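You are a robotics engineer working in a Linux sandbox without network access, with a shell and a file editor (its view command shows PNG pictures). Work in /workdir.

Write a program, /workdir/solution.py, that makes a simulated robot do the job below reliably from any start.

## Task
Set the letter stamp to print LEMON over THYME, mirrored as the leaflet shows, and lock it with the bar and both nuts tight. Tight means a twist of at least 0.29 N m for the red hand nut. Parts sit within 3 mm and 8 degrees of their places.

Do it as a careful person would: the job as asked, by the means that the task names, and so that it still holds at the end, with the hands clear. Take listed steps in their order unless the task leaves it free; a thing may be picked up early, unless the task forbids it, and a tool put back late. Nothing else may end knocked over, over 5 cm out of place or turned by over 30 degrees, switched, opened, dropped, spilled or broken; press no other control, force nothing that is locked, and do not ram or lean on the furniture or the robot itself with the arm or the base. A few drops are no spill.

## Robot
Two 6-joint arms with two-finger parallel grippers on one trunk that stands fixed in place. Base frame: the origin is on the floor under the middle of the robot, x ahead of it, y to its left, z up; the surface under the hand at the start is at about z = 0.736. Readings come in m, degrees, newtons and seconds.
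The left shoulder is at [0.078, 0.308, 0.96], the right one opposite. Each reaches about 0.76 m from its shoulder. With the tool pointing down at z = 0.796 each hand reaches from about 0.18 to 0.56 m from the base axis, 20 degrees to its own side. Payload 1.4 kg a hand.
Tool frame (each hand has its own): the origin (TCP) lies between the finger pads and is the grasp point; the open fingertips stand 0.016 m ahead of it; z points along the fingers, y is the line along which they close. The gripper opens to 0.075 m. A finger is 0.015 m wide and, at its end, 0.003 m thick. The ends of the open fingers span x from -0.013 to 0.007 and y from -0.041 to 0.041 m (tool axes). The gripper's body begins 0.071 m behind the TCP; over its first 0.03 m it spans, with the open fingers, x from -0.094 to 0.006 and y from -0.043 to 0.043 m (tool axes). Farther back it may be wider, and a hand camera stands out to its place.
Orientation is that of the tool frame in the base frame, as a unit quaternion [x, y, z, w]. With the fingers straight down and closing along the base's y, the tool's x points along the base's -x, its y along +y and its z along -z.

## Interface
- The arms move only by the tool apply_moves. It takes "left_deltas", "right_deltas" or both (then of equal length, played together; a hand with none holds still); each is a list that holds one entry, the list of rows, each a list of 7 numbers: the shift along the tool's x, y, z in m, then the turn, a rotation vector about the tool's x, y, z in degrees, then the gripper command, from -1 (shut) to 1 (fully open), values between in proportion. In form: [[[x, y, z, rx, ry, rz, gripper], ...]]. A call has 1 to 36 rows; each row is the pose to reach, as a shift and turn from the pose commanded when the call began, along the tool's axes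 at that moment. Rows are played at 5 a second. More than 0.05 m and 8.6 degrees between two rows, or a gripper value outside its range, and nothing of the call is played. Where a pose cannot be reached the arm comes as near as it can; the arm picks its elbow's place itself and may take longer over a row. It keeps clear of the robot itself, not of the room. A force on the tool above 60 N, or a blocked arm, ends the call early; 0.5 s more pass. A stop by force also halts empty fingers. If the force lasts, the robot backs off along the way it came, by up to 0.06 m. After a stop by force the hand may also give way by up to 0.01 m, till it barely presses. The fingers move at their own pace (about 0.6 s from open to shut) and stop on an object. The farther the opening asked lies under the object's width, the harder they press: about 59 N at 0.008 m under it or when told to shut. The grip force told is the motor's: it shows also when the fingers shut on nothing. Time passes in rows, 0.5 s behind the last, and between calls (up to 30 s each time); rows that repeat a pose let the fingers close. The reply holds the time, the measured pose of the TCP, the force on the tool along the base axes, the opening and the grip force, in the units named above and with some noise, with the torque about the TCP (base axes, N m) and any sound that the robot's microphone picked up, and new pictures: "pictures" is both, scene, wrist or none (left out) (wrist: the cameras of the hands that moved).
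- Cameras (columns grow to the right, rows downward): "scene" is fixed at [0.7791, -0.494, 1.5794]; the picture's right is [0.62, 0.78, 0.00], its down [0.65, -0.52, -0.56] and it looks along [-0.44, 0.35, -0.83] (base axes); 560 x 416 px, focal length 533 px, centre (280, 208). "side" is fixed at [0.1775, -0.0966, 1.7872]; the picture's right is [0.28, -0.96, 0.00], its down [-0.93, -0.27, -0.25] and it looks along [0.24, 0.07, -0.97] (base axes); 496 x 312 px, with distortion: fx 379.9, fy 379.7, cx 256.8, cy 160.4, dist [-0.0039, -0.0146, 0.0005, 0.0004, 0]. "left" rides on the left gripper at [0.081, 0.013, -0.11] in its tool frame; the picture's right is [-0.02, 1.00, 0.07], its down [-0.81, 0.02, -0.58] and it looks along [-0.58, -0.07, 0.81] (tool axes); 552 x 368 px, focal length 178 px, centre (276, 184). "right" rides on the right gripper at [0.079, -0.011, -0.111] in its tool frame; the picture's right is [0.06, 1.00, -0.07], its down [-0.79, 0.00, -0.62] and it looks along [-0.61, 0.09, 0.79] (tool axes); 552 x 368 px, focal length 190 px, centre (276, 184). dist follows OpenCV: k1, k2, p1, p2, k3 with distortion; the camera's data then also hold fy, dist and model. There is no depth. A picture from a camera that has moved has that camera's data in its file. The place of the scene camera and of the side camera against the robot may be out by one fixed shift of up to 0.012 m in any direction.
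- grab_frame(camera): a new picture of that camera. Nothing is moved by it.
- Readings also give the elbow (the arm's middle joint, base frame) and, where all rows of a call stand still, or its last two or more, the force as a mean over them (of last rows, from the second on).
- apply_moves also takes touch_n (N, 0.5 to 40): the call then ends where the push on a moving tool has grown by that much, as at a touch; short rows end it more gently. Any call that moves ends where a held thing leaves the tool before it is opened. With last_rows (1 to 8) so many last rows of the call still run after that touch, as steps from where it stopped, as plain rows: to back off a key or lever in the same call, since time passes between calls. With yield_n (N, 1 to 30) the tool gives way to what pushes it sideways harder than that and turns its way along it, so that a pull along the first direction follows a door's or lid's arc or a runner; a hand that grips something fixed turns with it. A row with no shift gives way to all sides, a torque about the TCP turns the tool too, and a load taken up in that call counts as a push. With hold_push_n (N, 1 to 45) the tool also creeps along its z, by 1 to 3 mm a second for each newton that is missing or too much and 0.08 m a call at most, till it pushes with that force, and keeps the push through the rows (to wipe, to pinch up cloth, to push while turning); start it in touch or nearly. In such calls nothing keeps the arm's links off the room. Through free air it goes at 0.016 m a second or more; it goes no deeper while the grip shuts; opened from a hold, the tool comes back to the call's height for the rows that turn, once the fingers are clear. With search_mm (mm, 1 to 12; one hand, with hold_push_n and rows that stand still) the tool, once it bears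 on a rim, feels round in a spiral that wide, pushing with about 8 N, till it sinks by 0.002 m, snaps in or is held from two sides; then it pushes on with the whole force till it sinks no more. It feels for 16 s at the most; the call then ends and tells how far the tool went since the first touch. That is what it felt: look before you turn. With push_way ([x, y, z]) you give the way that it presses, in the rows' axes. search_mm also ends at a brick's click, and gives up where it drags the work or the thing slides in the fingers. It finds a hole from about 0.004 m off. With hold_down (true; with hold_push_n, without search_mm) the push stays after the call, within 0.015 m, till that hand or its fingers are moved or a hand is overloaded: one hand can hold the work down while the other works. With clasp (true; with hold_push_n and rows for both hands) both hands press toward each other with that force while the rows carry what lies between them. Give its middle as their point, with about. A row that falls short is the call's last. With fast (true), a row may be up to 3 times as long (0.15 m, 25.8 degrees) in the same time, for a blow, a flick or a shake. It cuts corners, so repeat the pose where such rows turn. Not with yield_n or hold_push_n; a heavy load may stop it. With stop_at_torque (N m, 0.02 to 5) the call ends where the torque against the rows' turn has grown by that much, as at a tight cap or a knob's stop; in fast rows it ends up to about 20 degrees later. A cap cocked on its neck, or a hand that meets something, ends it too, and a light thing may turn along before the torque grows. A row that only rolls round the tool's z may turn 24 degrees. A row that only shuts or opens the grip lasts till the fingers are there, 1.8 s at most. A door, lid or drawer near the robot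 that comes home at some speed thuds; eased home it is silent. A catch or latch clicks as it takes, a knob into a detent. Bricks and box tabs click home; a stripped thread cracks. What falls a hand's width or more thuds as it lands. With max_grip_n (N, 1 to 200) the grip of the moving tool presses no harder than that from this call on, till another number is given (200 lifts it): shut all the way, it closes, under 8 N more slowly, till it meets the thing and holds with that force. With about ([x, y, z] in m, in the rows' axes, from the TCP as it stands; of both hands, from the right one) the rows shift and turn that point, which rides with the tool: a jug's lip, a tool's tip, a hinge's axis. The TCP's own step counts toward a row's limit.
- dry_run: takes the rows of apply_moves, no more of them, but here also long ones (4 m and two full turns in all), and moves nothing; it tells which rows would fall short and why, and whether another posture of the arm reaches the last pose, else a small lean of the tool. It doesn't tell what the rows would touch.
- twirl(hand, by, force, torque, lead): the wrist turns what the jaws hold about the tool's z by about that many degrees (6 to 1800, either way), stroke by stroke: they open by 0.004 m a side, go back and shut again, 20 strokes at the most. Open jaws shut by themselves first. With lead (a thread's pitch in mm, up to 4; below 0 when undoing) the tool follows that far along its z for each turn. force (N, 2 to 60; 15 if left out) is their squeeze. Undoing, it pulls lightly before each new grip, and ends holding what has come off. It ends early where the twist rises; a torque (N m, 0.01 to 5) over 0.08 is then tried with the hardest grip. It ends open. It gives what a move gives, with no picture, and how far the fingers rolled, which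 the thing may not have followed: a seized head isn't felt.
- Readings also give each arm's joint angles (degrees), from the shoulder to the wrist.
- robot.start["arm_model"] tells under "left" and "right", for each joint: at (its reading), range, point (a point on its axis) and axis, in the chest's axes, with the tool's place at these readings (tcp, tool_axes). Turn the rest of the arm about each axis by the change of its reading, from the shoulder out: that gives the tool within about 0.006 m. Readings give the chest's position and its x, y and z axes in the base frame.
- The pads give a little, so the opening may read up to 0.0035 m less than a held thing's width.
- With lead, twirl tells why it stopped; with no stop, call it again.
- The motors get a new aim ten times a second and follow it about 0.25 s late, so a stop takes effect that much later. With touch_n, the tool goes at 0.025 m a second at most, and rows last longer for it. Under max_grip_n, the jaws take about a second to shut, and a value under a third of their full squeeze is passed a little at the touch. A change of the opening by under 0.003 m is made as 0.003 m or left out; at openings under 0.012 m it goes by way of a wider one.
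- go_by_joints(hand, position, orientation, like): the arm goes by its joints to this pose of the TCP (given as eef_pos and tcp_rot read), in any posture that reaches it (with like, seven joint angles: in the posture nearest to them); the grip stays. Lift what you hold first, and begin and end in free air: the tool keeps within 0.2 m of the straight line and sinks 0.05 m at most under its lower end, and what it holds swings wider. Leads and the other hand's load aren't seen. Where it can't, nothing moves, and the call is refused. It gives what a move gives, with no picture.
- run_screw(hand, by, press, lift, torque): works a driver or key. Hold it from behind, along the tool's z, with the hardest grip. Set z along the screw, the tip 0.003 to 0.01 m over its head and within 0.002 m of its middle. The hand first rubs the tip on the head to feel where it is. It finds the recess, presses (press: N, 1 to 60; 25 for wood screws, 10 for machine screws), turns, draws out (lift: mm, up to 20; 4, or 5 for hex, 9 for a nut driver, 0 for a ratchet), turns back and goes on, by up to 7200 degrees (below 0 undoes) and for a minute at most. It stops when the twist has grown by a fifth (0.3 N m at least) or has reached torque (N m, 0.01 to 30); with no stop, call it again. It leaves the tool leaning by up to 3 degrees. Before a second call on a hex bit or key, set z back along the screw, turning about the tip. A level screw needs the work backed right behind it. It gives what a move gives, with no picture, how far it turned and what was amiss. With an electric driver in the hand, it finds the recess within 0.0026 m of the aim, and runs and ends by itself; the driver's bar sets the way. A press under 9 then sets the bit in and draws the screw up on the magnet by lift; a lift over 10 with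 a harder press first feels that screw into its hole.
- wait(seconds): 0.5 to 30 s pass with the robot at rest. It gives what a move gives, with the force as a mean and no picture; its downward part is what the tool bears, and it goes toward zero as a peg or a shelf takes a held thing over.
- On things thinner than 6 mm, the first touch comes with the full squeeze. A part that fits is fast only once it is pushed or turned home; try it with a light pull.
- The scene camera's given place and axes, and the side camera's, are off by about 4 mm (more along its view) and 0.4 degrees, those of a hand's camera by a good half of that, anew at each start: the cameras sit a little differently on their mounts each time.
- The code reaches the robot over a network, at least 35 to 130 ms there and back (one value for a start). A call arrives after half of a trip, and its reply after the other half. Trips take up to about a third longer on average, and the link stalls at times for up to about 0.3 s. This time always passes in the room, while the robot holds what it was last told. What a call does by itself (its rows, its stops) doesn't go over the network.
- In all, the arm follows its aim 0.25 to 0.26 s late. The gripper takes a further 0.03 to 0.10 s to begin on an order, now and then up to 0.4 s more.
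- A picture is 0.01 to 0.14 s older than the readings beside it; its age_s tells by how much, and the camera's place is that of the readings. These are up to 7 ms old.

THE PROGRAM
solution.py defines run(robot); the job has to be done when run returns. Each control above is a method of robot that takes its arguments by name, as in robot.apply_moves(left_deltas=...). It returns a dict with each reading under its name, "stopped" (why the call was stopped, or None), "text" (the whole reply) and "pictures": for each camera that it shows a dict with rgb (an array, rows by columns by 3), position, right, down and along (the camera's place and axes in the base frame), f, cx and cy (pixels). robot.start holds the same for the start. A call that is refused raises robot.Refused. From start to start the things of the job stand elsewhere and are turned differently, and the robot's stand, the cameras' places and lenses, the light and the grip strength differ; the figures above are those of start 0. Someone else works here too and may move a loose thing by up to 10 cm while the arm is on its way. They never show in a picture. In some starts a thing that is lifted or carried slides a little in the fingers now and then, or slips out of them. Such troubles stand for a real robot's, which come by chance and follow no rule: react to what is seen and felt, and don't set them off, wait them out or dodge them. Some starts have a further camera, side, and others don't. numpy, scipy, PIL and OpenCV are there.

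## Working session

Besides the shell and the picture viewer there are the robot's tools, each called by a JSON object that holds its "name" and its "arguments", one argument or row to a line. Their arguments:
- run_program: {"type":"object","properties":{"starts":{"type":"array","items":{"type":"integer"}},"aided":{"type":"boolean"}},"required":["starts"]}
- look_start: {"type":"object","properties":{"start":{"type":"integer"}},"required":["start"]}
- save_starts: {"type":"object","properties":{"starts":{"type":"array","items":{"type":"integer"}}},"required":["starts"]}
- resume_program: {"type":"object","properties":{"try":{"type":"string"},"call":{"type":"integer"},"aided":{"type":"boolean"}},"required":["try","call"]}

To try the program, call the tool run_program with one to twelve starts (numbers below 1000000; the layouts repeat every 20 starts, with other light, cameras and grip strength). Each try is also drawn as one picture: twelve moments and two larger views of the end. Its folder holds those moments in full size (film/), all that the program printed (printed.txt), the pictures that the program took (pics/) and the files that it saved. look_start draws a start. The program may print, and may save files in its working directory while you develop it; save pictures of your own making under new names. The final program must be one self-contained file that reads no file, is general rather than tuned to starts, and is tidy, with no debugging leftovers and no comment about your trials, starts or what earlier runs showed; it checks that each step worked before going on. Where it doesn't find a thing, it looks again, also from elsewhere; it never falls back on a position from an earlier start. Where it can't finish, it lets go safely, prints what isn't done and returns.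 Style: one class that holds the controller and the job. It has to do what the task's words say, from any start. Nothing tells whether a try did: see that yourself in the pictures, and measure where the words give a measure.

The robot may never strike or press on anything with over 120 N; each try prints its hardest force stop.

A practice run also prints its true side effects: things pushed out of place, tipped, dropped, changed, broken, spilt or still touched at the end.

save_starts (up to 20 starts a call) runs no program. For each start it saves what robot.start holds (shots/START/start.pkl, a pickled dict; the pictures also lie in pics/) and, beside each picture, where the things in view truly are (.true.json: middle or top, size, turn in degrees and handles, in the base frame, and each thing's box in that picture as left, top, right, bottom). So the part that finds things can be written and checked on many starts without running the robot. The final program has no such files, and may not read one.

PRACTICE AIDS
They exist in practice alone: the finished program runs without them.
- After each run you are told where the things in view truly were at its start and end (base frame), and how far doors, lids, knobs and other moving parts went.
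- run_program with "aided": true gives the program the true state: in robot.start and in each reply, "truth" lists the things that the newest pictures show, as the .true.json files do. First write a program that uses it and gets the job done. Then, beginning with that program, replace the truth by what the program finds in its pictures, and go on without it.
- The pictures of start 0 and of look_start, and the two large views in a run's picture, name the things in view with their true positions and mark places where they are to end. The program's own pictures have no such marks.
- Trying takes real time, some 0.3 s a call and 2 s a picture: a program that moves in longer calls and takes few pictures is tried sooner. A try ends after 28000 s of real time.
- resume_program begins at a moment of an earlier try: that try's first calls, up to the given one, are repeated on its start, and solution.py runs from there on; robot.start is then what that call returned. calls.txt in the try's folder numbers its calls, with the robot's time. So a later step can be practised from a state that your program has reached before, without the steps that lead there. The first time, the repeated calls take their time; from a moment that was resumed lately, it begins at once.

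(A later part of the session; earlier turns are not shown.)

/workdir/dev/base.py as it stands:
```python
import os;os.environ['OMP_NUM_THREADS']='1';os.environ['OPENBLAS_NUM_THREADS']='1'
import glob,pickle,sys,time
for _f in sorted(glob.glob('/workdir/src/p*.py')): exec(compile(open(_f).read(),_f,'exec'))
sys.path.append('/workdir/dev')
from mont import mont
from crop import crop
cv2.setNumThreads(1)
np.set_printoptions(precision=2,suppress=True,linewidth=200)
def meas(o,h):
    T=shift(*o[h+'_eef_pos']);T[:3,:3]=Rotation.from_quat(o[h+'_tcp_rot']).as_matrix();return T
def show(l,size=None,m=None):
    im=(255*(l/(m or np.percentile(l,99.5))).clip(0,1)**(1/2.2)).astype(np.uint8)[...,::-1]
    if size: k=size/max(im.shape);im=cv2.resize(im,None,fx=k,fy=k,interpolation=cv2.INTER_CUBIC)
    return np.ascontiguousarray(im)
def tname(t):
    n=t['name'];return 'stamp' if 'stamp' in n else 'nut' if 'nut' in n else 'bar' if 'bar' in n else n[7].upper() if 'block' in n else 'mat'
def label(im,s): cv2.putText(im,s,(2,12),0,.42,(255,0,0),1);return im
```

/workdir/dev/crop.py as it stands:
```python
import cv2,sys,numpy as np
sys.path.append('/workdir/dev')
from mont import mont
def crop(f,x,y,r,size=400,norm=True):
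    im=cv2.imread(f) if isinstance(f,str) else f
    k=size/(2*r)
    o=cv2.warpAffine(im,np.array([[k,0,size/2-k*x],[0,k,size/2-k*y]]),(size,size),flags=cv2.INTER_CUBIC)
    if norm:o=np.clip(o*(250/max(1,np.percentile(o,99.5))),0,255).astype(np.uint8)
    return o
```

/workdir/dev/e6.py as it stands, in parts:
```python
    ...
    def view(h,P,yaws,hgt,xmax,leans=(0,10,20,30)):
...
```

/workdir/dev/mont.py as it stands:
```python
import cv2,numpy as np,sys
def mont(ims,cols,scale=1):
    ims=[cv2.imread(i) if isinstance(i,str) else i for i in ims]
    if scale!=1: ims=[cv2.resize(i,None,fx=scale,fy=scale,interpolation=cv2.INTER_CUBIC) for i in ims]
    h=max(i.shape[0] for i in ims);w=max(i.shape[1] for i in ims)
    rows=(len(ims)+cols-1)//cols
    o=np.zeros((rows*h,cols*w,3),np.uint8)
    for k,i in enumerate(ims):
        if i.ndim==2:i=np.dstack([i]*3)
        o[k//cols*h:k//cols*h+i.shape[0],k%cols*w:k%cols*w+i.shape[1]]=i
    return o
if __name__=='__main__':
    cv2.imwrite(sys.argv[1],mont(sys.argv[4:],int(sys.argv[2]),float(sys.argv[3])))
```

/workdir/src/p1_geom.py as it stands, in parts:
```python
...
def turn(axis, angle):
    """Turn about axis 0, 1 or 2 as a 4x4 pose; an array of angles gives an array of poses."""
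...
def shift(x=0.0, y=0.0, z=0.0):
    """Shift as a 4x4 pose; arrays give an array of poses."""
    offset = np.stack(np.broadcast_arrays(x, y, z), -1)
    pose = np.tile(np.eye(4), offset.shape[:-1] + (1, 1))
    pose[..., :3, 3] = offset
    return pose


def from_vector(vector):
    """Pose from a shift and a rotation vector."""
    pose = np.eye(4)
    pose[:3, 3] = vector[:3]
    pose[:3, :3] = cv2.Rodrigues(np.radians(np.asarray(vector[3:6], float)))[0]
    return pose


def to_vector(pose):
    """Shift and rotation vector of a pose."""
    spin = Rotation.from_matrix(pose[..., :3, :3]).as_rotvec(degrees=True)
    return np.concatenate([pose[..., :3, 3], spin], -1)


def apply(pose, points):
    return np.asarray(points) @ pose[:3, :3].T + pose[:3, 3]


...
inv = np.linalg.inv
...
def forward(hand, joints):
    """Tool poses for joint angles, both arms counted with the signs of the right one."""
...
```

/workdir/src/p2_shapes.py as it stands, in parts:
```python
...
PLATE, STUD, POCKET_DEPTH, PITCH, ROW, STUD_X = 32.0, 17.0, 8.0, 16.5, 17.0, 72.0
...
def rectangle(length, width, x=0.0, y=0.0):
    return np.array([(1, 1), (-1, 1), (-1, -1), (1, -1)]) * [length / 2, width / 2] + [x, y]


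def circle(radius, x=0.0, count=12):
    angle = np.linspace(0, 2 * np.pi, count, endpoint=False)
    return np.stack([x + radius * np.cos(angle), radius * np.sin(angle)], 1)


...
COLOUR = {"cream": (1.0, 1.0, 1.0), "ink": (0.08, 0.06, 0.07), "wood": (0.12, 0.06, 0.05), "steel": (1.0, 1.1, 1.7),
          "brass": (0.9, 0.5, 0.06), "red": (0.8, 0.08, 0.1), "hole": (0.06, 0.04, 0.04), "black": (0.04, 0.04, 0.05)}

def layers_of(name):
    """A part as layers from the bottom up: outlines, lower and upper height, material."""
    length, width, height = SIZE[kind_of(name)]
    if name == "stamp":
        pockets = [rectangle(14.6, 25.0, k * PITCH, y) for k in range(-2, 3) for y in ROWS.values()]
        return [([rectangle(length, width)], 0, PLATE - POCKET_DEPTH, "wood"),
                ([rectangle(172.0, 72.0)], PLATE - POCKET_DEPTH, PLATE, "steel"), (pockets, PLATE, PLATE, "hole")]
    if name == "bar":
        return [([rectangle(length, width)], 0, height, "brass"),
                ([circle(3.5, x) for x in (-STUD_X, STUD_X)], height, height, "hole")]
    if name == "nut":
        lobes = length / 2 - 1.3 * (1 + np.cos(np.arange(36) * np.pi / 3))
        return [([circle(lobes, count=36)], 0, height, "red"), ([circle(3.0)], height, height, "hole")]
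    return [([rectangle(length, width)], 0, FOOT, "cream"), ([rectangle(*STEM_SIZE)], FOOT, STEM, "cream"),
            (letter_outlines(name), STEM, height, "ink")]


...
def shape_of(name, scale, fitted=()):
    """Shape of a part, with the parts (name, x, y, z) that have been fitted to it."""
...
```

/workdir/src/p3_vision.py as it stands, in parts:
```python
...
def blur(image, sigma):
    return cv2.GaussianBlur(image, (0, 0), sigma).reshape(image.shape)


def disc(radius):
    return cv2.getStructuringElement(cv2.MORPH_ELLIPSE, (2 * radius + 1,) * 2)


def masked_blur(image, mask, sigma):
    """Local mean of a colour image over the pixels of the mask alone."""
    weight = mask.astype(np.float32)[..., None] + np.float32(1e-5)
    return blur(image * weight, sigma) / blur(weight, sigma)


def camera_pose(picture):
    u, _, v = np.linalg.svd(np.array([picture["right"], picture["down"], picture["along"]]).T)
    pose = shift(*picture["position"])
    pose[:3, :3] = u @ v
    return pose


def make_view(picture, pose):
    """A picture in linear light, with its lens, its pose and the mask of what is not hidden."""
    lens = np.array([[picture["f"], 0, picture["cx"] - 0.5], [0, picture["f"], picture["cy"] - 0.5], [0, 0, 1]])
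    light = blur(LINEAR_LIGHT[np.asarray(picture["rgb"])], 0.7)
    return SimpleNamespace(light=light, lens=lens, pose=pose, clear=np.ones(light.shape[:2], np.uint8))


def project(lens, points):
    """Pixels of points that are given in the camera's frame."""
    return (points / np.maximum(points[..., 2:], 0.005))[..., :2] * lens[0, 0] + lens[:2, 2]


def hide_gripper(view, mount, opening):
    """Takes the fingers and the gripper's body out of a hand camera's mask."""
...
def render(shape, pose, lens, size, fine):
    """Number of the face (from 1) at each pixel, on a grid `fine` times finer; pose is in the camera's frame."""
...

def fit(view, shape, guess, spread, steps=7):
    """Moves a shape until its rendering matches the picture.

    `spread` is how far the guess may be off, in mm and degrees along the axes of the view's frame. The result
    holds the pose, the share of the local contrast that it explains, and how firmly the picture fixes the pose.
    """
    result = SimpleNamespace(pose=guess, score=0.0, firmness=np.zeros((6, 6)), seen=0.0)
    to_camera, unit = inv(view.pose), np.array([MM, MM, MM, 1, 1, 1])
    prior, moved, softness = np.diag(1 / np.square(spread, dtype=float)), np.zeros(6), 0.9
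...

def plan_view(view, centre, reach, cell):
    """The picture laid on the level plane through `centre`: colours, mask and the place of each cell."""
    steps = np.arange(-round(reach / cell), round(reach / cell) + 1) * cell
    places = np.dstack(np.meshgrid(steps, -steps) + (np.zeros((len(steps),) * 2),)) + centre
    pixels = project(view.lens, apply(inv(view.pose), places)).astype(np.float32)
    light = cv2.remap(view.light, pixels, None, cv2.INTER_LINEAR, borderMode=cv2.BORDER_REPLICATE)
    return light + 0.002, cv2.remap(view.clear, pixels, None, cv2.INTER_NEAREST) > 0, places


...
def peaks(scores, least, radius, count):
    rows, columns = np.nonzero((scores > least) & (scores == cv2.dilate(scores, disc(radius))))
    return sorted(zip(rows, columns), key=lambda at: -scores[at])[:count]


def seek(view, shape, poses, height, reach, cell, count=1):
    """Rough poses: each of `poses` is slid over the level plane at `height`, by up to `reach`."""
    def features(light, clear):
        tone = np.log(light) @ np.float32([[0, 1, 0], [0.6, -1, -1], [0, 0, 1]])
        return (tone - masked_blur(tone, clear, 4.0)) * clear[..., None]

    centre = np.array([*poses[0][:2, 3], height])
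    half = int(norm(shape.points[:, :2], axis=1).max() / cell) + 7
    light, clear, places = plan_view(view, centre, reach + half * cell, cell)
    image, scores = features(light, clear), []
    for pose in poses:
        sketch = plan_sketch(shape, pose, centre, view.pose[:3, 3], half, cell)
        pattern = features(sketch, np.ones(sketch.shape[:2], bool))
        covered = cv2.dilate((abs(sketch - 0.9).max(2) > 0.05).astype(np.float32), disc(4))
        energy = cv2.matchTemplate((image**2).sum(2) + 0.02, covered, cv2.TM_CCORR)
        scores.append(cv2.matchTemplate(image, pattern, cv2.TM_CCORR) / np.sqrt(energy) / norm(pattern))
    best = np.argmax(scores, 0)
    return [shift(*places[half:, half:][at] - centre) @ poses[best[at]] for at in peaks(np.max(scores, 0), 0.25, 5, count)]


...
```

{"name": "run_program", "arguments": {
  "starts": [2,4,9]
}}

```text
start 2: the program ran to its end; ended at 79 s after 74 calls; force stops 0; side effects: none; picture: runs/012_start2/film.png
truly, at the start (base frame, m): letter stamp block middle [0.585, 0.149, 0.764], turned -6.0 degrees; letter l block middle [0.513, 0.426, 0.76], turned -175.0 degrees; letter e block middle [0.356, 0.027, 0.756], turned -157.0 degrees; letter m block middle [0.431, 0.156, 0.756], turned -175.0 degrees; letter o block middle [0.676, 0.04, 0.756], turned 33.0 degrees; letter n block middle [0.424, 0.32, 0.756], turned 90.0 degrees; letter t block middle [0.431, -0.17, 0.756], turned -169.0 degrees; letter h block middle [0.473, 0.504, 0.756], turned 138.0 degrees; letter y block middle [0.628, 0.431, 0.76], turned 80.0 degrees; letter m block middle [0.59, -0.004, 0.756], turned -26.0 degrees; letter e block middle [0.391, 0.123, 0.756], turned 8.0 degrees; brass lock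 bar middle [0.436, 0.014, 0.744], turned -92.0 degrees; red hand nut middle [0.446, 0.199, 0.746], turned 159.0 degrees; red hand nut middle [0.508, -0.299, 0.746], turned -107.0 degrees; letter a block middle [0.531, 0.314, 0.76], turned -97.0 degrees; short type mat middle [0.553, -0.137, 0.742], turned -92.0 degrees
truly, at the end (base frame, m): letter stamp block middle [0.585, 0.149, 0.764], turned -6.0 degrees; letter l block middle [0.513, 0.426, 0.76], turned -175.0 degrees; letter e block middle [0.356, 0.027, 0.756], turned -157.0 degrees; letter m block middle [0.431, 0.156, 0.756], turned -175.0 degrees; letter o block middle [0.676, 0.04, 0.756], turned 33.0 degrees; letter n block middle [0.424, 0.32, 0.756], turned 90.0 degrees; letter t block middle [0.431, -0.17, 0.756], turned -169.0 degrees; letter h block middle [0.473, 0.504, 0.756], turned 138.0 degrees; letter y block middle [0.628, 0.431, 0.76], turned 80.0 degrees; letter m block middle [0.59, -0.004, 0.756], turned -26.0 degrees; letter e block middle [0.391, 0.123, 0.756], turned 8.0 degrees; brass lock bar middle [0.436, 0.014, 0.744], turned -92.0 degrees; red hand nut middle [0.446, 0.199, 0.746], turned 159.0 degrees; red hand nut middle [0.508, -0.299, 0.746], turned -107.0 degrees; letter a block middle [0.531, 0.314, 0.76], turned -97.0 degrees; long type mat middle [0.567, 0.338, 0.742], turned -92.0 degrees

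start 4: the program ran to its end; ended at 78 s after 74 calls; force stops 0; side effects: none; picture: runs/012_start4/film.png
truly, at the start (base frame, m): letter stamp block middle [0.502, -0.185, 0.758], turned -52.0 degrees; letter l block middle [0.584, 0.297, 0.749], turned 169.0 degrees; letter e block middle [0.508, -0.37, 0.753], turned -148.0 degrees; letter m block middle [0.311, -0.067, 0.749], turned -145.0 degrees; letter o block middle [0.649, -0.201, 0.749], turned -63.0 degrees; letter n block middle [0.309, -0.44, 0.749], turned 66.0 degrees; letter t block middle [0.382, 0.084, 0.749], turned -86.0 degrees; letter h block middle [0.351, -0.21, 0.749], turned -66.0 degrees; letter y block middle [0.608, -0.436, 0.749], turned -25.0 degrees; letter m block middle [0.634, -0.117, 0.749], turned 180.0 degrees; letter e block middle [0.701, 0.162, 0.749], turned -118.0 degrees; brass lock bar middle [0.384, -0.105, 0.736], turned -92.0 degrees; red hand nut middle [0.4, 0.161, 0.739], turned 102.0 degrees; red hand nut middle [0.352, -0.269, 0.739], turned 124.0 degrees; letter a block middle [0.495, 0.082, 0.753], turned -98.0 degrees; long type mat middle [0.531, 0.106, 0.734], turned -92.0 degrees
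truly, at the end (base frame, m): letter stamp block middle [0.502, -0.185, 0.758], turned -52.0 degrees; letter l block middle [0.584, 0.297, 0.749], turned 169.0 degrees; letter e block middle [0.508, -0.37, 0.753], turned -148.0 degrees; letter m block middle [0.311, -0.067, 0.749], turned -145.0 degrees; letter o block middle [0.649, -0.201, 0.749], turned -63.0 degrees; letter n block middle [0.309, -0.44, 0.749], turned 66.0 degrees; letter t block middle [0.382, 0.084, 0.749], turned -86.0 degrees; letter h block middle [0.351, -0.21, 0.749], turned -66.0 degrees; letter y block middle [0.608, -0.436, 0.749], turned -25.0 degrees; letter m block middle [0.634, -0.117, 0.749], turned 180.0 degrees; letter e block middle [0.701, 0.162, 0.749], turned -118.0 degrees; brass lock bar middle [0.384, -0.105, 0.736], turned -92.0 degrees; red hand nut middle [0.4, 0.161, 0.739], turned 102.0 degrees; red hand nut middle [0.352, -0.269, 0.739], turned 124.0 degrees; letter a block middle [0.495, 0.082, 0.753], turned -98.0 degrees; short type mat middle [0.491, -0.417, 0.734], turned -83.0 degrees

start 9: the program ran to its end; ended at 85 s after 74 calls; force stops 0; side effects: none; picture: runs/012_start9/film.png
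truly, at the start (base frame, m): letter stamp block middle [0.55, 0.04, 0.761], turned 175.0 degrees; letter l block middle [0.484, 0.15, 0.757], turned -157.0 degrees; letter e block middle [0.385, 0.284, 0.753], turned 111.0 degrees; letter m block middle [0.6, 0.332, 0.757], turned -157.0 degrees; letter o block middle [0.701, 0.312, 0.753], turned -37.0 degrees; letter n block middle [0.354, -0.188, 0.753], turned 44.0 degrees; letter t block middle [0.394, -0.329, 0.753], turned -67.0 degrees; letter h block middle [0.399, 0.084, 0.753], turned -8.0 degrees; letter y block middle [0.535, -0.155, 0.757], turned 106.0 degrees; letter m block middle [0.473, -0.192, 0.756], turned 67.0 degrees; letter e block middle [0.549, 0.388, 0.753], turned 111.0 degrees; brass lock bar middle [0.406, -0.073, 0.74], turned -88.0 degrees; red hand nut middle [0.561, -0.055, 0.742], turned -8.0 degrees; red hand nut middle [0.425, -0.269, 0.742], turned -96.0 degrees; short type mat middle [0.559, -0.216, 0.737], turned -82.0 degrees; letter a block middle [0.512, 0.208, 0.757], turned -90.0 degrees
truly, at the end (base frame, m): letter stamp block middle [0.55, 0.04, 0.761], turned 175.0 degrees; letter l block middle [0.484, 0.15, 0.757], turned -157.0 degrees; letter e block middle [0.385, 0.284, 0.753], turned 111.0 degrees; letter m block middle [0.6, 0.332, 0.757], turned -157.0 degrees; letter o block middle [0.701, 0.312, 0.753], turned -37.0 degrees; letter n block middle [0.354, -0.188, 0.753], turned 44.0 degrees; letter t block middle [0.394, -0.329, 0.753], turned -67.0 degrees; letter h block middle [0.399, 0.084, 0.753], turned -8.0 degrees; letter y block middle [0.535, -0.155, 0.757], turned 106.0 degrees; letter m block middle [0.473, -0.192, 0.756], turned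 67.0 degrees; letter e block middle [0.549, 0.388, 0.753], turned 111.0 degrees; brass lock bar middle [0.406, -0.073, 0.74], turned -88.0 degrees; red hand nut middle [0.561, -0.055, 0.742], turned -8.0 degrees; red hand nut middle [0.425, -0.269, 0.742], turned -96.0 degrees; short type mat middle [0.559, -0.216, 0.737], turned -82.0 degrees; letter a block middle [0.512, 0.208, 0.757], turned -90.0 degrees
```

```bash
cd /workdir && cat > dev/t8.py <<'EOF'
exec(open('/workdir/dev/base.py').read())
ims=[];A=np.array([.5,.5,.5,1.5,1.5,2])
for s in(2,4,9):
    L=pickle.load(open(f'runs/012_start{s}/log.pkl','rb'))
    c=np.array([l[1] for l in L if l[0]=='tri']);m=np.array([l[2] for l in L if l[0]=='tri']);q=c[0]
    for j in range(6):
        im=np.full((260,260,3),255,np.uint8);P=lambda a,b:(int(130+a*48),int(130-b*48))
        for k in range(-2,3): cv2.line(im,P(k,-3),P(k,3),(220,220,220));cv2.line(im,P(-3,k),P(3,k),(220,220,220))
        pts=[P((a-q[j])/A[j],(b-q[j])/A[j]) for a,b in zip(c[:,j],m[:,j])]
        cv2.polylines(im,[np.array(pts)],False,(255,0,0))
        for p in pts: cv2.circle(im,p,2,(0,0,255),-1)
        ims.append(im)
    print(s,'down',(c-m)[22:27].mean(0),'up',(c-m)[45:50].mean(0))
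    d=np.array([l[1]-l[2] for l in L if l[0]=='dith']);print('  dith',d.mean(0),d.std(0))
    print('  ',[(l[0],to_vector(inv(forward('right',l[1]))@forward('right',l[2]))[:3].round(3).tolist()) for l in L[-5:]])
for l in L[-4::2]: print(l[-1][:500])
cv2.imwrite('dev/a.png',mont(ims,6))
EOF
python dev/t8.py
```

```text
2 down [-0.04 -0.22 -0.08 -0.36 -0.61 -0.57] up [ 0.    0.51 -0.42  0.68  0.39  0.57]
  dith [-0.12  0.02 -0.08 -0.03 -0.25 -0.12] [0.1  0.14 0.31 0.11 0.07 0.12]
   [('x', [-0.001, -0.002, 0.0]), ('far', [-0.002, -0.002, -0.021]), ('x', [0.086, -0.0, 0.003]), ('self', [0.085, -0.01, 0.003]), ('x', [0.087, 0.001, 0.003])]
4 down [-0.08 -0.24  0.   -0.28 -0.45 -0.7 ] up [0.03 0.19 0.06 0.29 0.61 0.62]
  dith [-0.07 -0.12  0.15 -0.1  -0.08 -0.12] [0.06 0.13 0.19 0.15 0.08 0.06]
   [('x', [-0.001, 0.001, 0.0]), ('far', [0.003, -0.0, -0.022]), ('x', [0.086, -0.002, 0.001]), ('self', [0.086, -0.004, 0.002]), ('x', [0.084, -0.0, 0.003])]
9 down [-0.07 -0.4   0.15 -0.52 -0.31 -0.55] up [ 0.02  0.44 -0.17  0.47  0.53  0.52]
  dith [-0.03 -0.13  0.26 -0.2  -0.01  0.07] [0.08 0.13 0.26 0.12 0.08 0.1 ]
   [('x', [-0.0, -0.001, 0.001]), ('far', [-0.002, -0.002, -0.022]), ('x', [0.089, -0.001, 0.002]), ('self', [0.088, -0.006, 0.002]), ('x', [0.087, -0.0, 0.003])]
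t: 76.8
left_eef_pos: [0.2672, 0.4479, 0.9991]
left_tcp_rot: [-0.005, 1.0, 0.002, -0.002]
left_ft_force: [0.8, 0.4, 0.5]
left_torque: [0.02, 0.03, -0.01]
left_opening: 0.075
left_grasp_force: 0.1
left_joint angles: [-30.4, 4.5, 0.0, 95.7, 79.9, 90.2, -29.8]
left_elbow: [0.095, 0.321, 1.2231]
right_eef_pos: [0.5294, -0.3019, 0.8985]
right_tcp_rot: [-0.005, 0.999, -0.002, 0.036]
right_ft_force: [-7.3, -0.4, -1.7]
right_torque: [-0.03, -0.54, 0.07]
right_opening: 0.0379
right_grasp_force: 0.2
right
t: 82.1
left_eef_pos: [0.2672, 0.4479, 0.9991]
left_tcp_rot: [-0.005, 1.0, 0.002, -0.002]
left_ft_force: [0.1, 0.0, -1.3]
left_torque: [-0.01, -0.01, 0.01]
left_opening: 0.075
left_grasp_force: 0.0
left_joint angles: [-30.4, 4.5, 0.0, 95.7, 79.9, 90.2, -29.8]
left_elbow: [0.095, 0.321, 1.2231]
right_eef_pos: [0.0724, -0.1064, 0.8781]
right_tcp_rot: [-0.017, 1.0, -0.005, -0.001]
right_ft_force: [-0.6, -4.3, 2.6]
right_torque: [0.05, 0.02, 0.06]
right_opening: 0.0378
right_grasp_force: 0.0
right_j
```

View /workdir/dev/a.png

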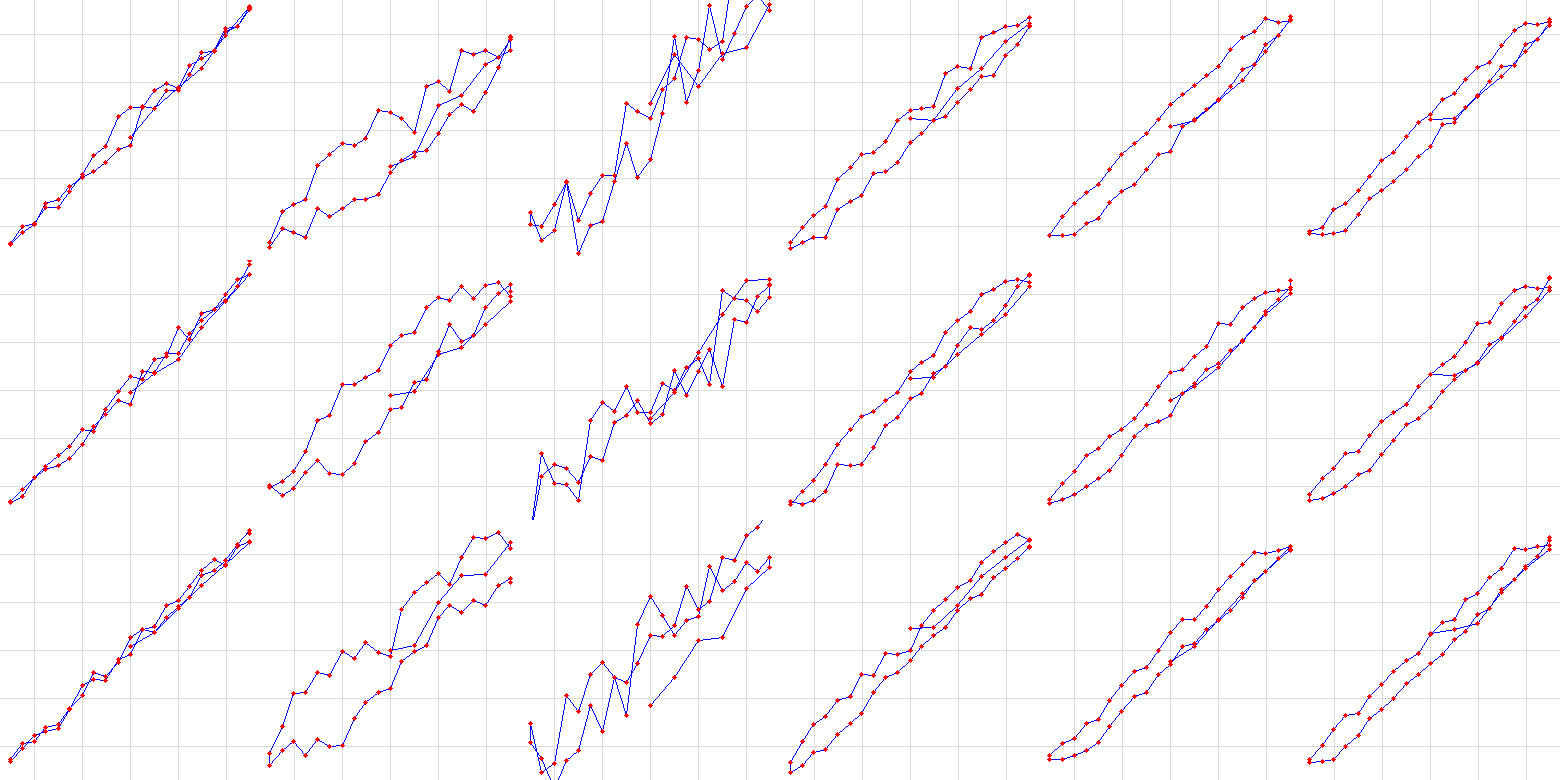

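```bash
cd /workdir && python - <<'EOF'
import pickle
L=pickle.load(open('runs/012_start9/log.pkl','rb'))
for l in L[-4:-1]: print('>>',l[-1].split('chest axes')[1][60:])
s=open('src/p3_vision.py').read()
a=s.index('def fit(');b=s.index('def plan_view')
s=s[:a]+'''def compare(view, shape, pose, softness):
    """Renders a shape at a pose and compares it with the picture; None where too little of it is in view.

    The background is carried in from around the shape, and each shade gets the colour that suits the picture
    best. `slopes` tells how the rendering changes as the shape moves, bright areas bleed and edges soften.
    """
    pose = inv(view.pose) @ pose
    points = apply(pose, shape.points)
    corners = project(view.lens, points)
    low = np.maximum(corners.min(0).astype(int) - 8, 0)
    high = np.minimum(corners.max(0).astype(int) + 9, view.clear.shape[::-1])
    if (high - low).min() < 14 or points[:, 2].min() < 0.02:
        return None
    size, window = tuple((high - low).tolist()), np.s_[low[1]:high[1], low[0]:high[0]]
    light, clear, lens = view.light[window], view.clear[window] > 0, view.lens.copy()
    lens[:2, 2] -= low
    fine = 7 if size[0] * size[1] < 10000 else 5
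    faces = render(shape, pose, lens, size, fine)
    shades = np.append(0, shape.shade + 1).astype(np.uint8).take(faces)
    cover = np.dstack([cv2.resize(cv2.inRange(shades, k, k), size, interpolation=cv2.INTER_AREA)
                       for k in range(len(shape.colours) + 1)])
    near = cv2.dilate((cover[..., 0] < 200).astype(np.uint8), disc(2)) > 0
    used = near & clear
    if used.sum() < 40:
        return None

    cover = blur(cover.astype(np.float32) / 255, softness**0.5)
    behind = masked_blur(light, clear & ~near, 1.5, masked_blur(light, clear & ~near, 5.0, light.mean((0, 1))))
    gain = 1 / (masked_blur(light, clear, 3.0).mean(2, keepdims=True) + 0.003)
    share, rest = (cover[..., 1:] * gain)[used], ((light - cover[..., :1] * behind) * gain)[used]
    ridge = 0.01 * gain.mean()**2
    colours = np.linalg.solve(share.T @ share + ridge * np.eye(share.shape[1]), share.T @ rest + ridge * light[used].mean(0))
    model = cover[..., :1] * behind + cover[..., 1:] @ np.maximum(colours, 0).astype(np.float32)
    error, contrast = (((image - masked_blur(image, used, 2.0)) * gain)[used] for image in (light - model, light - behind))

    face = faces[fine // 2::fine, fine // 2::fine].astype(int) - 1
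    rays = np.dstack([*np.meshgrid(*map(np.arange, size)), np.ones(face.shape)]) @ inv(lens).T
    facing = np.minimum((rays * (shape.normals @ pose[:3, :3].T)[face]).sum(2), -1e-6)
    depth = np.where(face >= 0, (shape.offsets - shape.normals @ inv(pose)[:3, 3])[face] / facing, np.inf)
    depth = cv2.erode(depth.clip(points[:, 2].min(), points[:, 2].max()), disc(2))[used][:, None, None]
    rays = rays[used][:, None]
    across, down = ((cv2.Scharr(model, -1, *way, scale=1 / 32) * gain)[used] for way in ((1, 0), (0, 1)))
    push = np.dstack([-across, -down, across * rays[..., 0] + down * rays[..., 1]]) * lens[0, 0] / depth
    twist = np.cross(rays * depth - pose[:3, 3], push)
    slopes = np.dstack([push @ view.pose[:3, :3].T * MM, np.radians(twist @ view.pose[:3, :3].T),
                        np.hypot(across, down), (cv2.Laplacian(model, -1) * gain)[used]])
    return SimpleNamespace(error=error, contrast=contrast, slopes=slopes.reshape(-1, 8), seen=used.sum() / near.sum(),
                           debug=(light, model, used))


def fit(view, shape, guess, spread, stages=(1,), steps=7):
    """Moves a shape until its rendering matches the picture, which is first shrunk by each factor of `stages`.

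    `spread` is how far the guess may be off, in mm and degrees along the axes of the view's frame. The result
    holds the pose, the share of the local contrast that it explains, and how firmly the picture fixes the pose.
    """
    result = SimpleNamespace(pose=guess, score=0.0, firmness=np.zeros((6, 6)), seen=0.0)
    prior, moved = np.diag(np.append(1 / np.square(spread), [0, 0])), np.zeros(8)
    for factor in stages:
        small, softness = shrink(view, factor), 0.9
        for _ in range(steps):
            match = compare(small, shape, result.pose, softness)
            if match is None:
                result.score = 0.0
                break
            misfit = (match.error**2).mean(1)
            weight = np.repeat(1 / (1 + misfit / (8 * misfit.mean() + 1e-9)), 3) / (30 * misfit.mean() + 1e-4)
            normal = match.slopes.T @ (match.slopes * weight[:, None]) + np.diag([0] * 6 + [10, 10])
            step = np.linalg.solve(normal + prior, match.slopes.T @ (match.error.ravel() * weight) - prior @ moved)
            moved += step
            softness = np.clip(softness + 2 * step[7], 0.45, 1.6)
            result.pose = (shift(*guess[:3, 3]) @ from_vector(moved[:6] * [MM, MM, MM, 1, 1, 1])
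                           @ shift(*-guess[:3, 3]) @ guess)
            unexplained = match.error.ravel() - match.slopes[:, 6:] @ step[6:].clip(-0.25, 0.25)
            result.score = max(0.0, 1 - (unexplained**2).sum() / ((match.contrast**2).sum() + 1e-9))
            result.firmness = normal[:6, :6] - normal[:6, 6:] @ inv(normal[6:, 6:]) @ normal[6:, :6]
            result.seen = match.seen
            result.debug = match.debug
            if step[:6] @ result.firmness @ step[:6] < 0.1 * factor:
                break
    return result


'''+s[b:]
a=s.index('def masked_blur(');b=s.index('def camera_pose')
s=s[:a]+'''def masked_blur(image, mask, sigma, elsewhere=np.float32(0)):
    """Local mean of a colour image over the pixels of the mask alone."""
    weight = mask.astype(np.float32)[..., None]
    return (blur(image * weight, sigma) + 0.01 * elsewhere) / (blur(weight, sigma) + 0.01)


'''+s[b:]
s=s.replace('''def project(''','''def shrink(view, factor):
    if factor == 1:
        return view
    light = blur(view.light, 0.75 * factor)[::factor, ::factor]
    clear = cv2.erode(view.clear, disc(factor))[::factor, ::factor]
    return SimpleNamespace(light=light, clear=clear, pose=view.pose, lens=view.lens / [[factor], [factor], [1]])


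def project(''')
s=s.replace('''    return (blur(image * weight, sigma) + 0.01 * elsewhere)''','''    return (blur(image * weight, sigma) + 0.01 * (image if elsewhere is None else elsewhere))''').replace('elsewhere=np.float32(0)','elsewhere=None')
s=s.replace('''    best = np.argmax(scores, 0)
    return [shift(*places[half:, half:][at] - centre) @ poses[best[at]] for at in peaks(np.max(scores, 0), 0.25, 5, count)]''','''    best, scores = np.argmax(scores, 0), np.max(scores, 0)
    return [(scores[at], shift(*places[half:, half:][at] - centre) @ poses[best[at]]) for at in peaks(scores, 0.25, 5, count)]''')
open('src/p3_vision.py','w').write(s)
EOF
cat > dev/t7.py <<'EOF'
exec(open('/workdir/dev/base.py').read())
ims=[];t0=time.time();OBS=[]
for s in range(10):
    L=pickle.load(open(f'runs/010_start{s}/log.pkl','rb'));line=f'{s} '
    t=[t for t in L[0]['truth'] if tname(t)=='stamp'][0];sc=t['size'][0]/.18
    for o in L:
        if o['tag']!='stamp': continue
        c=o['hand'];p=o['pictures'][c];v=make_view(p,camera_pose(p));hide_gripper(v,inv(meas(o,c))@v.pose,o[c+'_opening'])
        sh=shape_of('stamp',1.)
        R=[(m,fit(v,sh,T,[15,15,15,4,4,10],(3,2,1))) for m,T in seek(v,sh,[shift(*t['centre'][:2],.736)@turn(2,t['yaw']+a) for a in(-8,0,8)],.768,.08,.003,2)]
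        if not R: line+='| none';continue
        k=np.argmax([r.score*m for m,r in R]);m,r=R[k]
        line+=f"|{k} {m*100:.0f} {r.score*100:.0f}"
        if r.score<.75 and len(ims)<24: ims+=[label(show(r.debug[0],200,r.debug[0].max()),f'{s} {r.score:.2f}'),show(r.debug[1],200,r.debug[0].max())]
    print(line)
print(time.time()-t0)
cv2.imwrite('dev/a.png',mont(ims,8))
EOF
python dev/t7.py
```

```text
>> 
>> 
>> 
0 |0 76 80|0 77 69|0 76 20|0 75 82|0 70 87|0 69 75|0 59 52|0 54 66|0 54 63|0 62 76|0 53 30|0 59 41
1 |0 74 81|0 68 77|0 72 90|0 67 77|0 66 79|0 73 65|0 75 70|0 73 61|0 68 92|0 78 88|0 68 87|0 71 77
2 |0 62 70|0 62 76|0 57 82|0 54 70|0 53 78|0 58 74|0 61 89|0 42 83|0 43 54|0 43 89|0 47 89|0 61 88
3 |0 60 87|0 38 82|0 58 80|0 41 84|0 62 76|0 69 87|0 67 75|0 66 85|0 68 80|0 61 19|0 70 40|0 71 57
4 |0 73 65|0 68 68|0 64 27|0 69 59|0 73 73|0 73 61|0 65 61|0 59 71|0 56 79|0 61 83|0 60 54|0 61 73
5 |0 75 81|0 59 60|0 55 64|0 65 75|0 63 50|0 75 52|0 70 66|0 67 33|0 69 74|0 61 89|0 68 66|0 66 71
6 |0 66 81|0 68 88|0 65 34|0 58 88|0 39 30|0 48 85|0 46 18|0 50 46|0 51 88|0 38 67|0 43 47|0 50 42
7 |0 61 90|0 58 91|0 53 93|0 55 41|0 64 86|0 63 85|0 71 70|0 67 53|0 63 79|0 74 90|0 71 84|0 73 64
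8 |0 74 81|0 65 86|0 65 91|0 71 90|0 67 43|0 74 60|0 78 65|0 76 50|0 68 78|0 75 88|0 66 83|0 63 74
9 |0 71 72|0 72 57|0 65 26|0 59 34|0 63 81|0 65 73|0 41 77|0 33 14|0 33 4|0 39 18|0 44 65|0 44 37
55.66753673553467
```

View /workdir/dev/a.png

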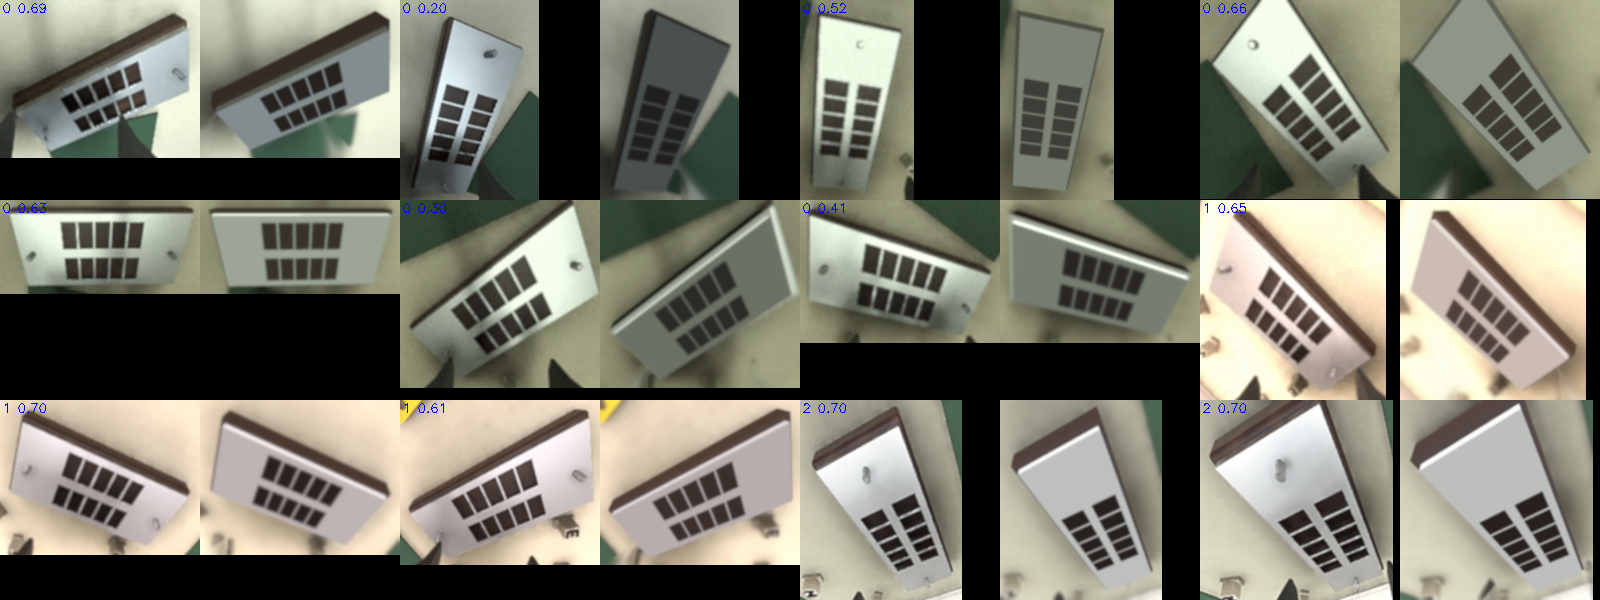

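```bash
cd /workdir && python - <<'EOF'
import pickle
L=pickle.load(open('runs/012_start9/log.pkl','rb'))
print('>>',L[-4][-1][480:])
s=open('src/p3_vision.py').read()
s=s.replace('''    share, rest = (cover[..., 1:] * gain)[used], ((light - cover[..., :1] * behind) * gain)[used]
''','''    known, largest = cover[..., :1] * behind, 1 + cover[..., 1:].sum((0, 1)).argmax()
    pure = cv2.erode(((cover[..., largest] > 0.9) & clear).astype(np.uint8), disc(1)) > 0
    if pure.sum() > 150:
        known = known + cover[..., [largest]] * (fill_in(light, pure, 3.0) - light[pure].mean(0))
    share, rest = (cover[..., 1:] * gain)[used], ((light - known) * gain)[used]
''').replace("model = cover[..., :1] * behind + cover","model = known + cover")
s=s.replace("masked_blur(light, clear & ~near, 1.5, masked_blur(light, clear & ~near, 5.0, light.mean((0, 1))))","fill_in(light, clear & ~near, 1.5)")
s=s.replace('''def camera_pose''','''def fill_in(image, mask, sigma):
    """The colours under the mask, carried out over the whole image."""
    overall = image[mask].mean(0) if mask.any() else image.mean((0, 1))
    return masked_blur(image, mask, sigma, masked_blur(image, mask, 3 * sigma, overall))


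def camera_pose''')
open('src/p3_vision.py','w').write(s)
s=open('src/p2_shapes.py').read()
a=s.index('        return [([rectangle(length, width)], 0, PLATE');b=s.index('    if name == "bar"')
s=s[:a]+'''        plate, floor = [rectangle(172.0, 72.0)], PLATE - POCKET_DEPTH
        return [([rectangle(length, width)], 0, floor, "wood"), (plate, floor, PLATE, "wood"),
                (plate, PLATE, PLATE, "steel"), (pockets, PLATE, PLATE, "hole")]
'''+s[b:]
open('src/p2_shapes.py','w').write(s)
EOF
grep -n -i -E "reach|short|command" runs/012_start9/calls.txt | head -5; tail -5 runs/012_start9/calls.txt | cut -c1-300; python dev/t7.py
```

```text
>> asp_force: 0.2
right_joint angles: [-0.1, 60.1, 0.0, 32.3, 83.5, 90.2, -0.7]
right_elbow: [0.3091, -0.3, 1.0921]
right hand out of reach, approached as far as the arm can: row 6 (row 6: joint 4 at its end (1 is at the shoulder); short by 0.004 m and 0.0 degrees)
right joints allow a turn about the tool's z of: [120.0, -120.0]
chest position: [0.0001, -0.0002, 0.9601]
chest axes: [[1.0, 0.0, 0.0], [0.0, 1.0, 0.0], [0.0, 0.0, 1.0]]
70 74.9 s apply_moves
71 76.8 s apply_moves
72 79.2 s apply_moves
73 82.1 s apply_moves
74 84.7 s apply_moves
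0 |0 78 78|0 77 79|0 76 89|0 72 80|0 71 87|0 70 93|0 59 55|0 54 65|0 55 94|0 62 57|0 53 93|0 59 88
1 |0 75 83|0 67 88|0 72 94|0 66 84|0 64 77|0 72 89|0 77 92|0 77 91|0 68 95|0 82 83|0 69 96|0 71 93
2 |0 61 90|0 62 91|0 57 94|0 51 39|0 52 63|0 58 94|0 58 80|0 44 75|0 41 65|0 46 71|0 46 73|0 59 90
3 |0 55 77|0 36 74|0 56 90|1 33 72|0 61 75|0 69 92|0 68 90|0 66 92|0 68 93|0 62 49|0 70 92|0 71 92
4 |0 70 68|0 65 74|0 63 93|0 64 62|0 72 79|0 74 92|0 62 90|0 59 92|0 56 93|0 57 83|0 60 77|0 61 90
5 |0 71 88|0 56 49|0 55 93|0 63 90|0 63 83|0 72 91|0 69 90|0 67 93|0 69 89|0 57 85|0 68 92|0 66 91
6 |0 61 90|0 64 90|0 63 89|0 57 92|0 37 37|0 48 89|0 43 38|0 49 57|0 51 93|0 38 90|0 42 90|1 33 40
7 |0 65 89|0 61 92|0 53 94|0 59 57|0 70 84|0 67 90|0 74 91|0 66 92|0 63 92|0 74 90|0 71 93|0 73 94
8 |0 75 89|0 64 89|0 65 94|0 70 93|0 64 87|0 74 89|0 76 92|0 75 88|0 68 92|0 74 86|0 66 92|0 63 91
9 |0 69 44|0 69 92|0 66 91|0 59 40|0 63 87|0 64 94|0 41 90|0 33 83|0 33 90|0 38 88|0 42 87|0 42 87
60.12677526473999
```

View /workdir/dev/a.png

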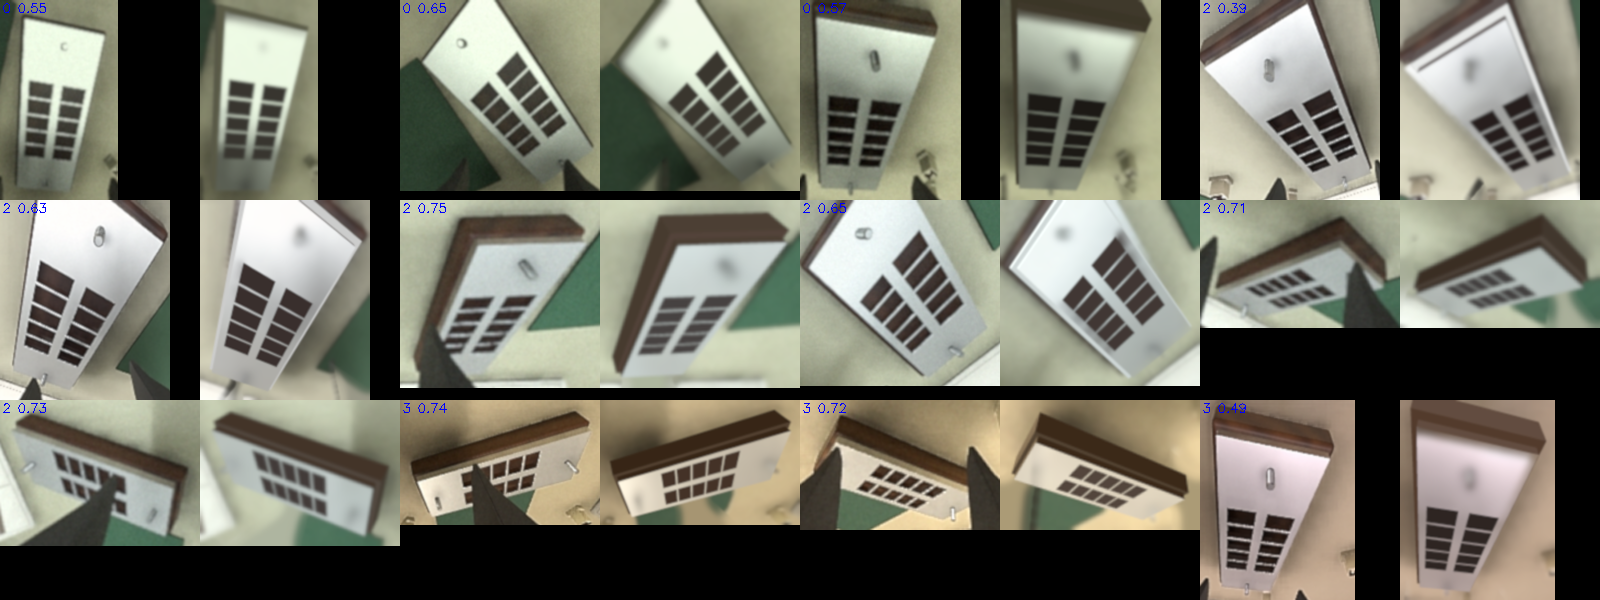

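```bash
cd /workdir && python - <<'EOF'
s=open('src/p3_vision.py').read()
s=s.replace("    if pure.sum() > 150:","    if shaded and pure.sum() > 150:").replace("def compare(view, shape, pose, softness):","def compare(view, shape, pose, softness, shaded):").replace("result.pose, softness)","result.pose, softness, shaded=factor == 1)")
s=s.replace("        for _ in range(steps):","        for _ in range(steps * factor):").replace("< 0.1 * factor:","< 0.1 / factor:")
open('src/p3_vision.py','w').write(s)
s=open('src/p2_shapes.py').read()
s=s.replace('(plate, floor, PLATE, "wood")','(plate, floor, PLATE, "rim")').replace('"black": (0.04, 0.04, 0.05)','"rim": (0.25, 0.2, 0.2)')
open('src/p2_shapes.py','w').write(s)
s=open('dev/t7.py').read()
s=s.replace("seek(v,sh,[shift(*t['centre'][:2],.736)@turn(2,t['yaw']+a) for a in(-8,0,8)],.768,.08,.003,2)","sorted([c for z in np.arange(.70,.78,.012) for c in seek(v,sh,[shift(*t['centre'][:2],z)@turn(2,t['yaw']+a) for a in(-6,0,6)],z+.032,.08,.003)],key=lambda c:-c[0])[:1]").replace('(3,2,1)','(4,2,1)').replace('r.score<.75','r.score<.83')
open('dev/t7.py','w').write(s)
EOF
python dev/t7.py
```

```text
0 |0 79 87|0 77 85|0 76 0|0 73 87|0 72 90|0 69 57|0 72 5|0 73 80|0 73 86|0 77 60|0 72 43|0 75 43
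1 |0 81 82|0 71 79|0 72 94|0 70 79|0 77 84|0 79 73|0 84 75|0 79 66|0 70 95|0 82 93|0 73 95|0 74 92
2 |0 77 73|0 67 77|0 67 91|0 70 70|0 72 84|0 74 88|0 83 90|0 63 83|0 68 91|0 69 90|0 77 91|0 84 93
3 |0 73 87|0 67 86|0 68 90|0 61 85|0 67 80|0 70 80|0 73 84|0 69 62|0 69 89|0 70 44|0 70 41|0 71 37
4 |0 71 71|0 66 75|0 69 80|0 66 64|0 72 81|0 74 71|0 75 68|0 68 91|0 70 93|0 72 85|0 64 74|0 67 90
5 |0 82 90|0 72 70|0 70 93|0 76 86|0 81 54|0 83 63|0 75 83|0 71 40|0 70 62|0 76 90|0 71 92|0 73 91
6 |0 78 88|0 76 90|0 75 87|0 73 93|0 67 35|0 70 87|0 75 39|0 69 89|0 66 93|0 67 39|0 74 62|0 76 43
7 |0 74 92|0 74 93|0 61 94|0 73 92|0 76 90|0 74 72|0 74 36|0 70 59|0 68 92|0 74 92|0 71 93|0 73 42
8 |0 75 86|0 64 53|0 66 94|0 70 92|0 79 54|0 79 66|0 81 70|0 75 59|0 68 92|0 75 89|0 69 92|0 71 90
9 |0 78 53|0 77 63|0 73 43|0 75 47|0 71 87|0 76 93|0 72 83|0 63 69|0 67 90|0 66 80|0 70 88|0 72 51
54.35304260253906
```

View /workdir/dev/a.png

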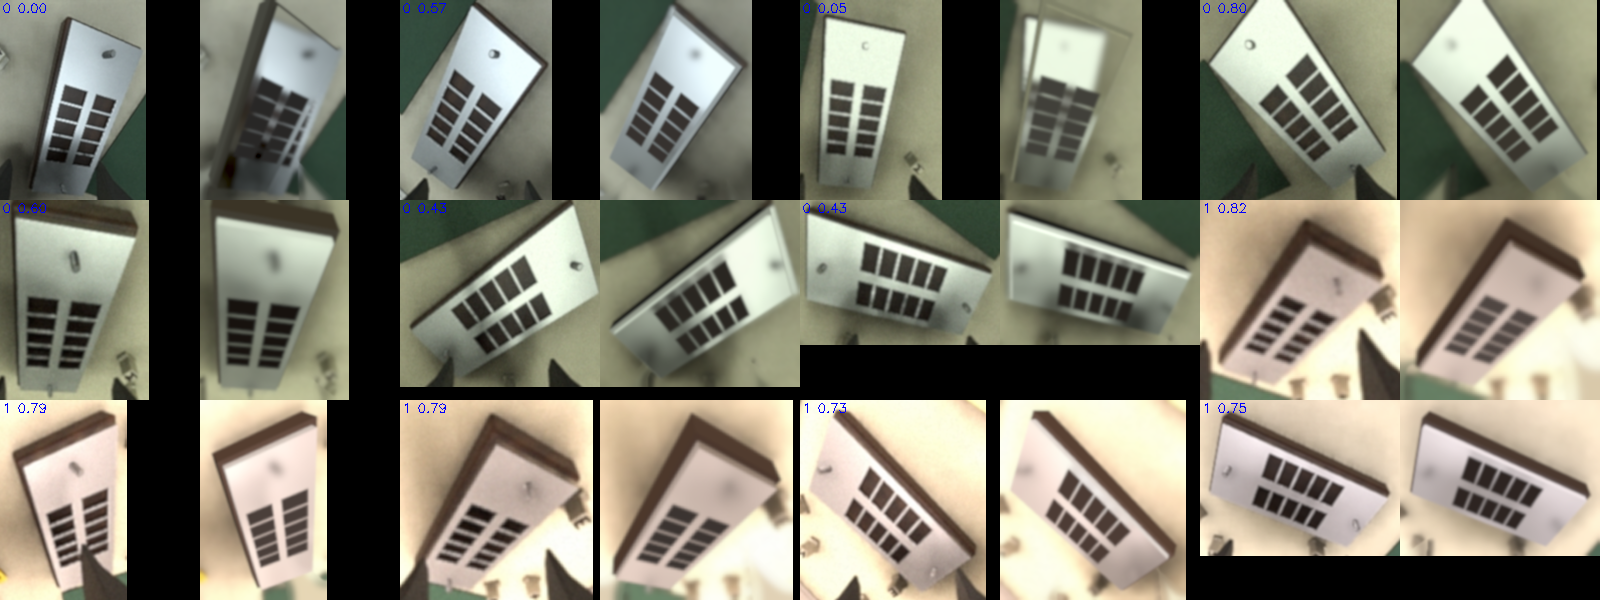

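```bash
cd /workdir && python - <<'EOF'
s=open('src/p3_vision.py').read()
s=s.replace("    if shaded and pure.sum() > 150:","    if pure.sum() > 150:").replace("def compare(view, shape, pose, softness, shaded):","def compare(view, shape, pose, softness):").replace("result.pose, softness, shaded=factor == 1)","result.pose, softness)")
s=s.replace('''    model = known + cover[..., 1:] @ np.maximum(colours, 0)''','''    dark = shape.colours.max(1) < 0.3
    colours[dark] = np.minimum(colours[dark], 0.35 * np.average(colours[~dark], 0, share.sum(0)[~dark] + 1e-6).max())
    model = known + cover[..., 1:] @ np.maximum(colours, 0)''')
open('src/p3_vision.py','w').write(s)
EOF
sed -i 's/(4,2,1)/(2,1)/' dev/t7.py; python dev/t7.py
```

```text
0 |0 79 87|0 77 86|0 76 89|0 73 90|0 72 89|0 69 93|0 72 95|0 73 94|0 73 93|0 77 86|0 72 95|0 75 88
1 |0 81 85|0 71 89|0 72 93|0 70 87|0 77 82|0 79 90|0 84 92|0 79 92|0 70 95|0 82 88|0 73 96|0 74 93
2 |0 77 89|0 67 91|0 67 94|0 70 89|0 72 88|0 74 94|0 83 90|0 63 84|0 68 92|0 69 87|0 77 89|0 84 92
3 |0 73 86|0 67 84|0 68 90|0 61 84|0 67 82|0 70 92|0 73 90|0 69 92|0 69 94|0 70 83|0 70 92|0 71 91
4 |0 71 73|0 66 76|0 69 94|0 66 69|0 72 82|0 74 92|0 75 90|0 68 92|0 70 93|0 72 85|0 64 74|0 67 90
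5 |0 82 89|0 72 86|0 70 93|0 76 89|0 81 85|0 83 91|0 75 90|0 71 93|0 70 88|0 76 90|0 71 91|0 73 91
6 |0 78 92|0 76 90|0 75 88|0 73 93|0 67 62|0 70 90|0 75 90|0 69 90|0 66 93|0 67 68|0 74 36|0 76 89
7 |0 74 91|0 74 92|0 61 94|0 73 91|0 76 90|0 74 91|0 74 91|0 70 92|0 68 92|0 74 92|0 71 93|0 73 94
8 |0 75 89|0 64 88|0 66 94|0 70 92|0 79 89|0 79 90|0 81 91|0 75 88|0 68 91|0 75 89|0 69 92|0 71 91
9 |0 78 91|0 77 91|0 73 91|0 75 91|0 71 87|0 76 93|0 72 91|0 63 62|0 67 90|0 66 71|0 70 87|0 72 88
50.727198123931885
```

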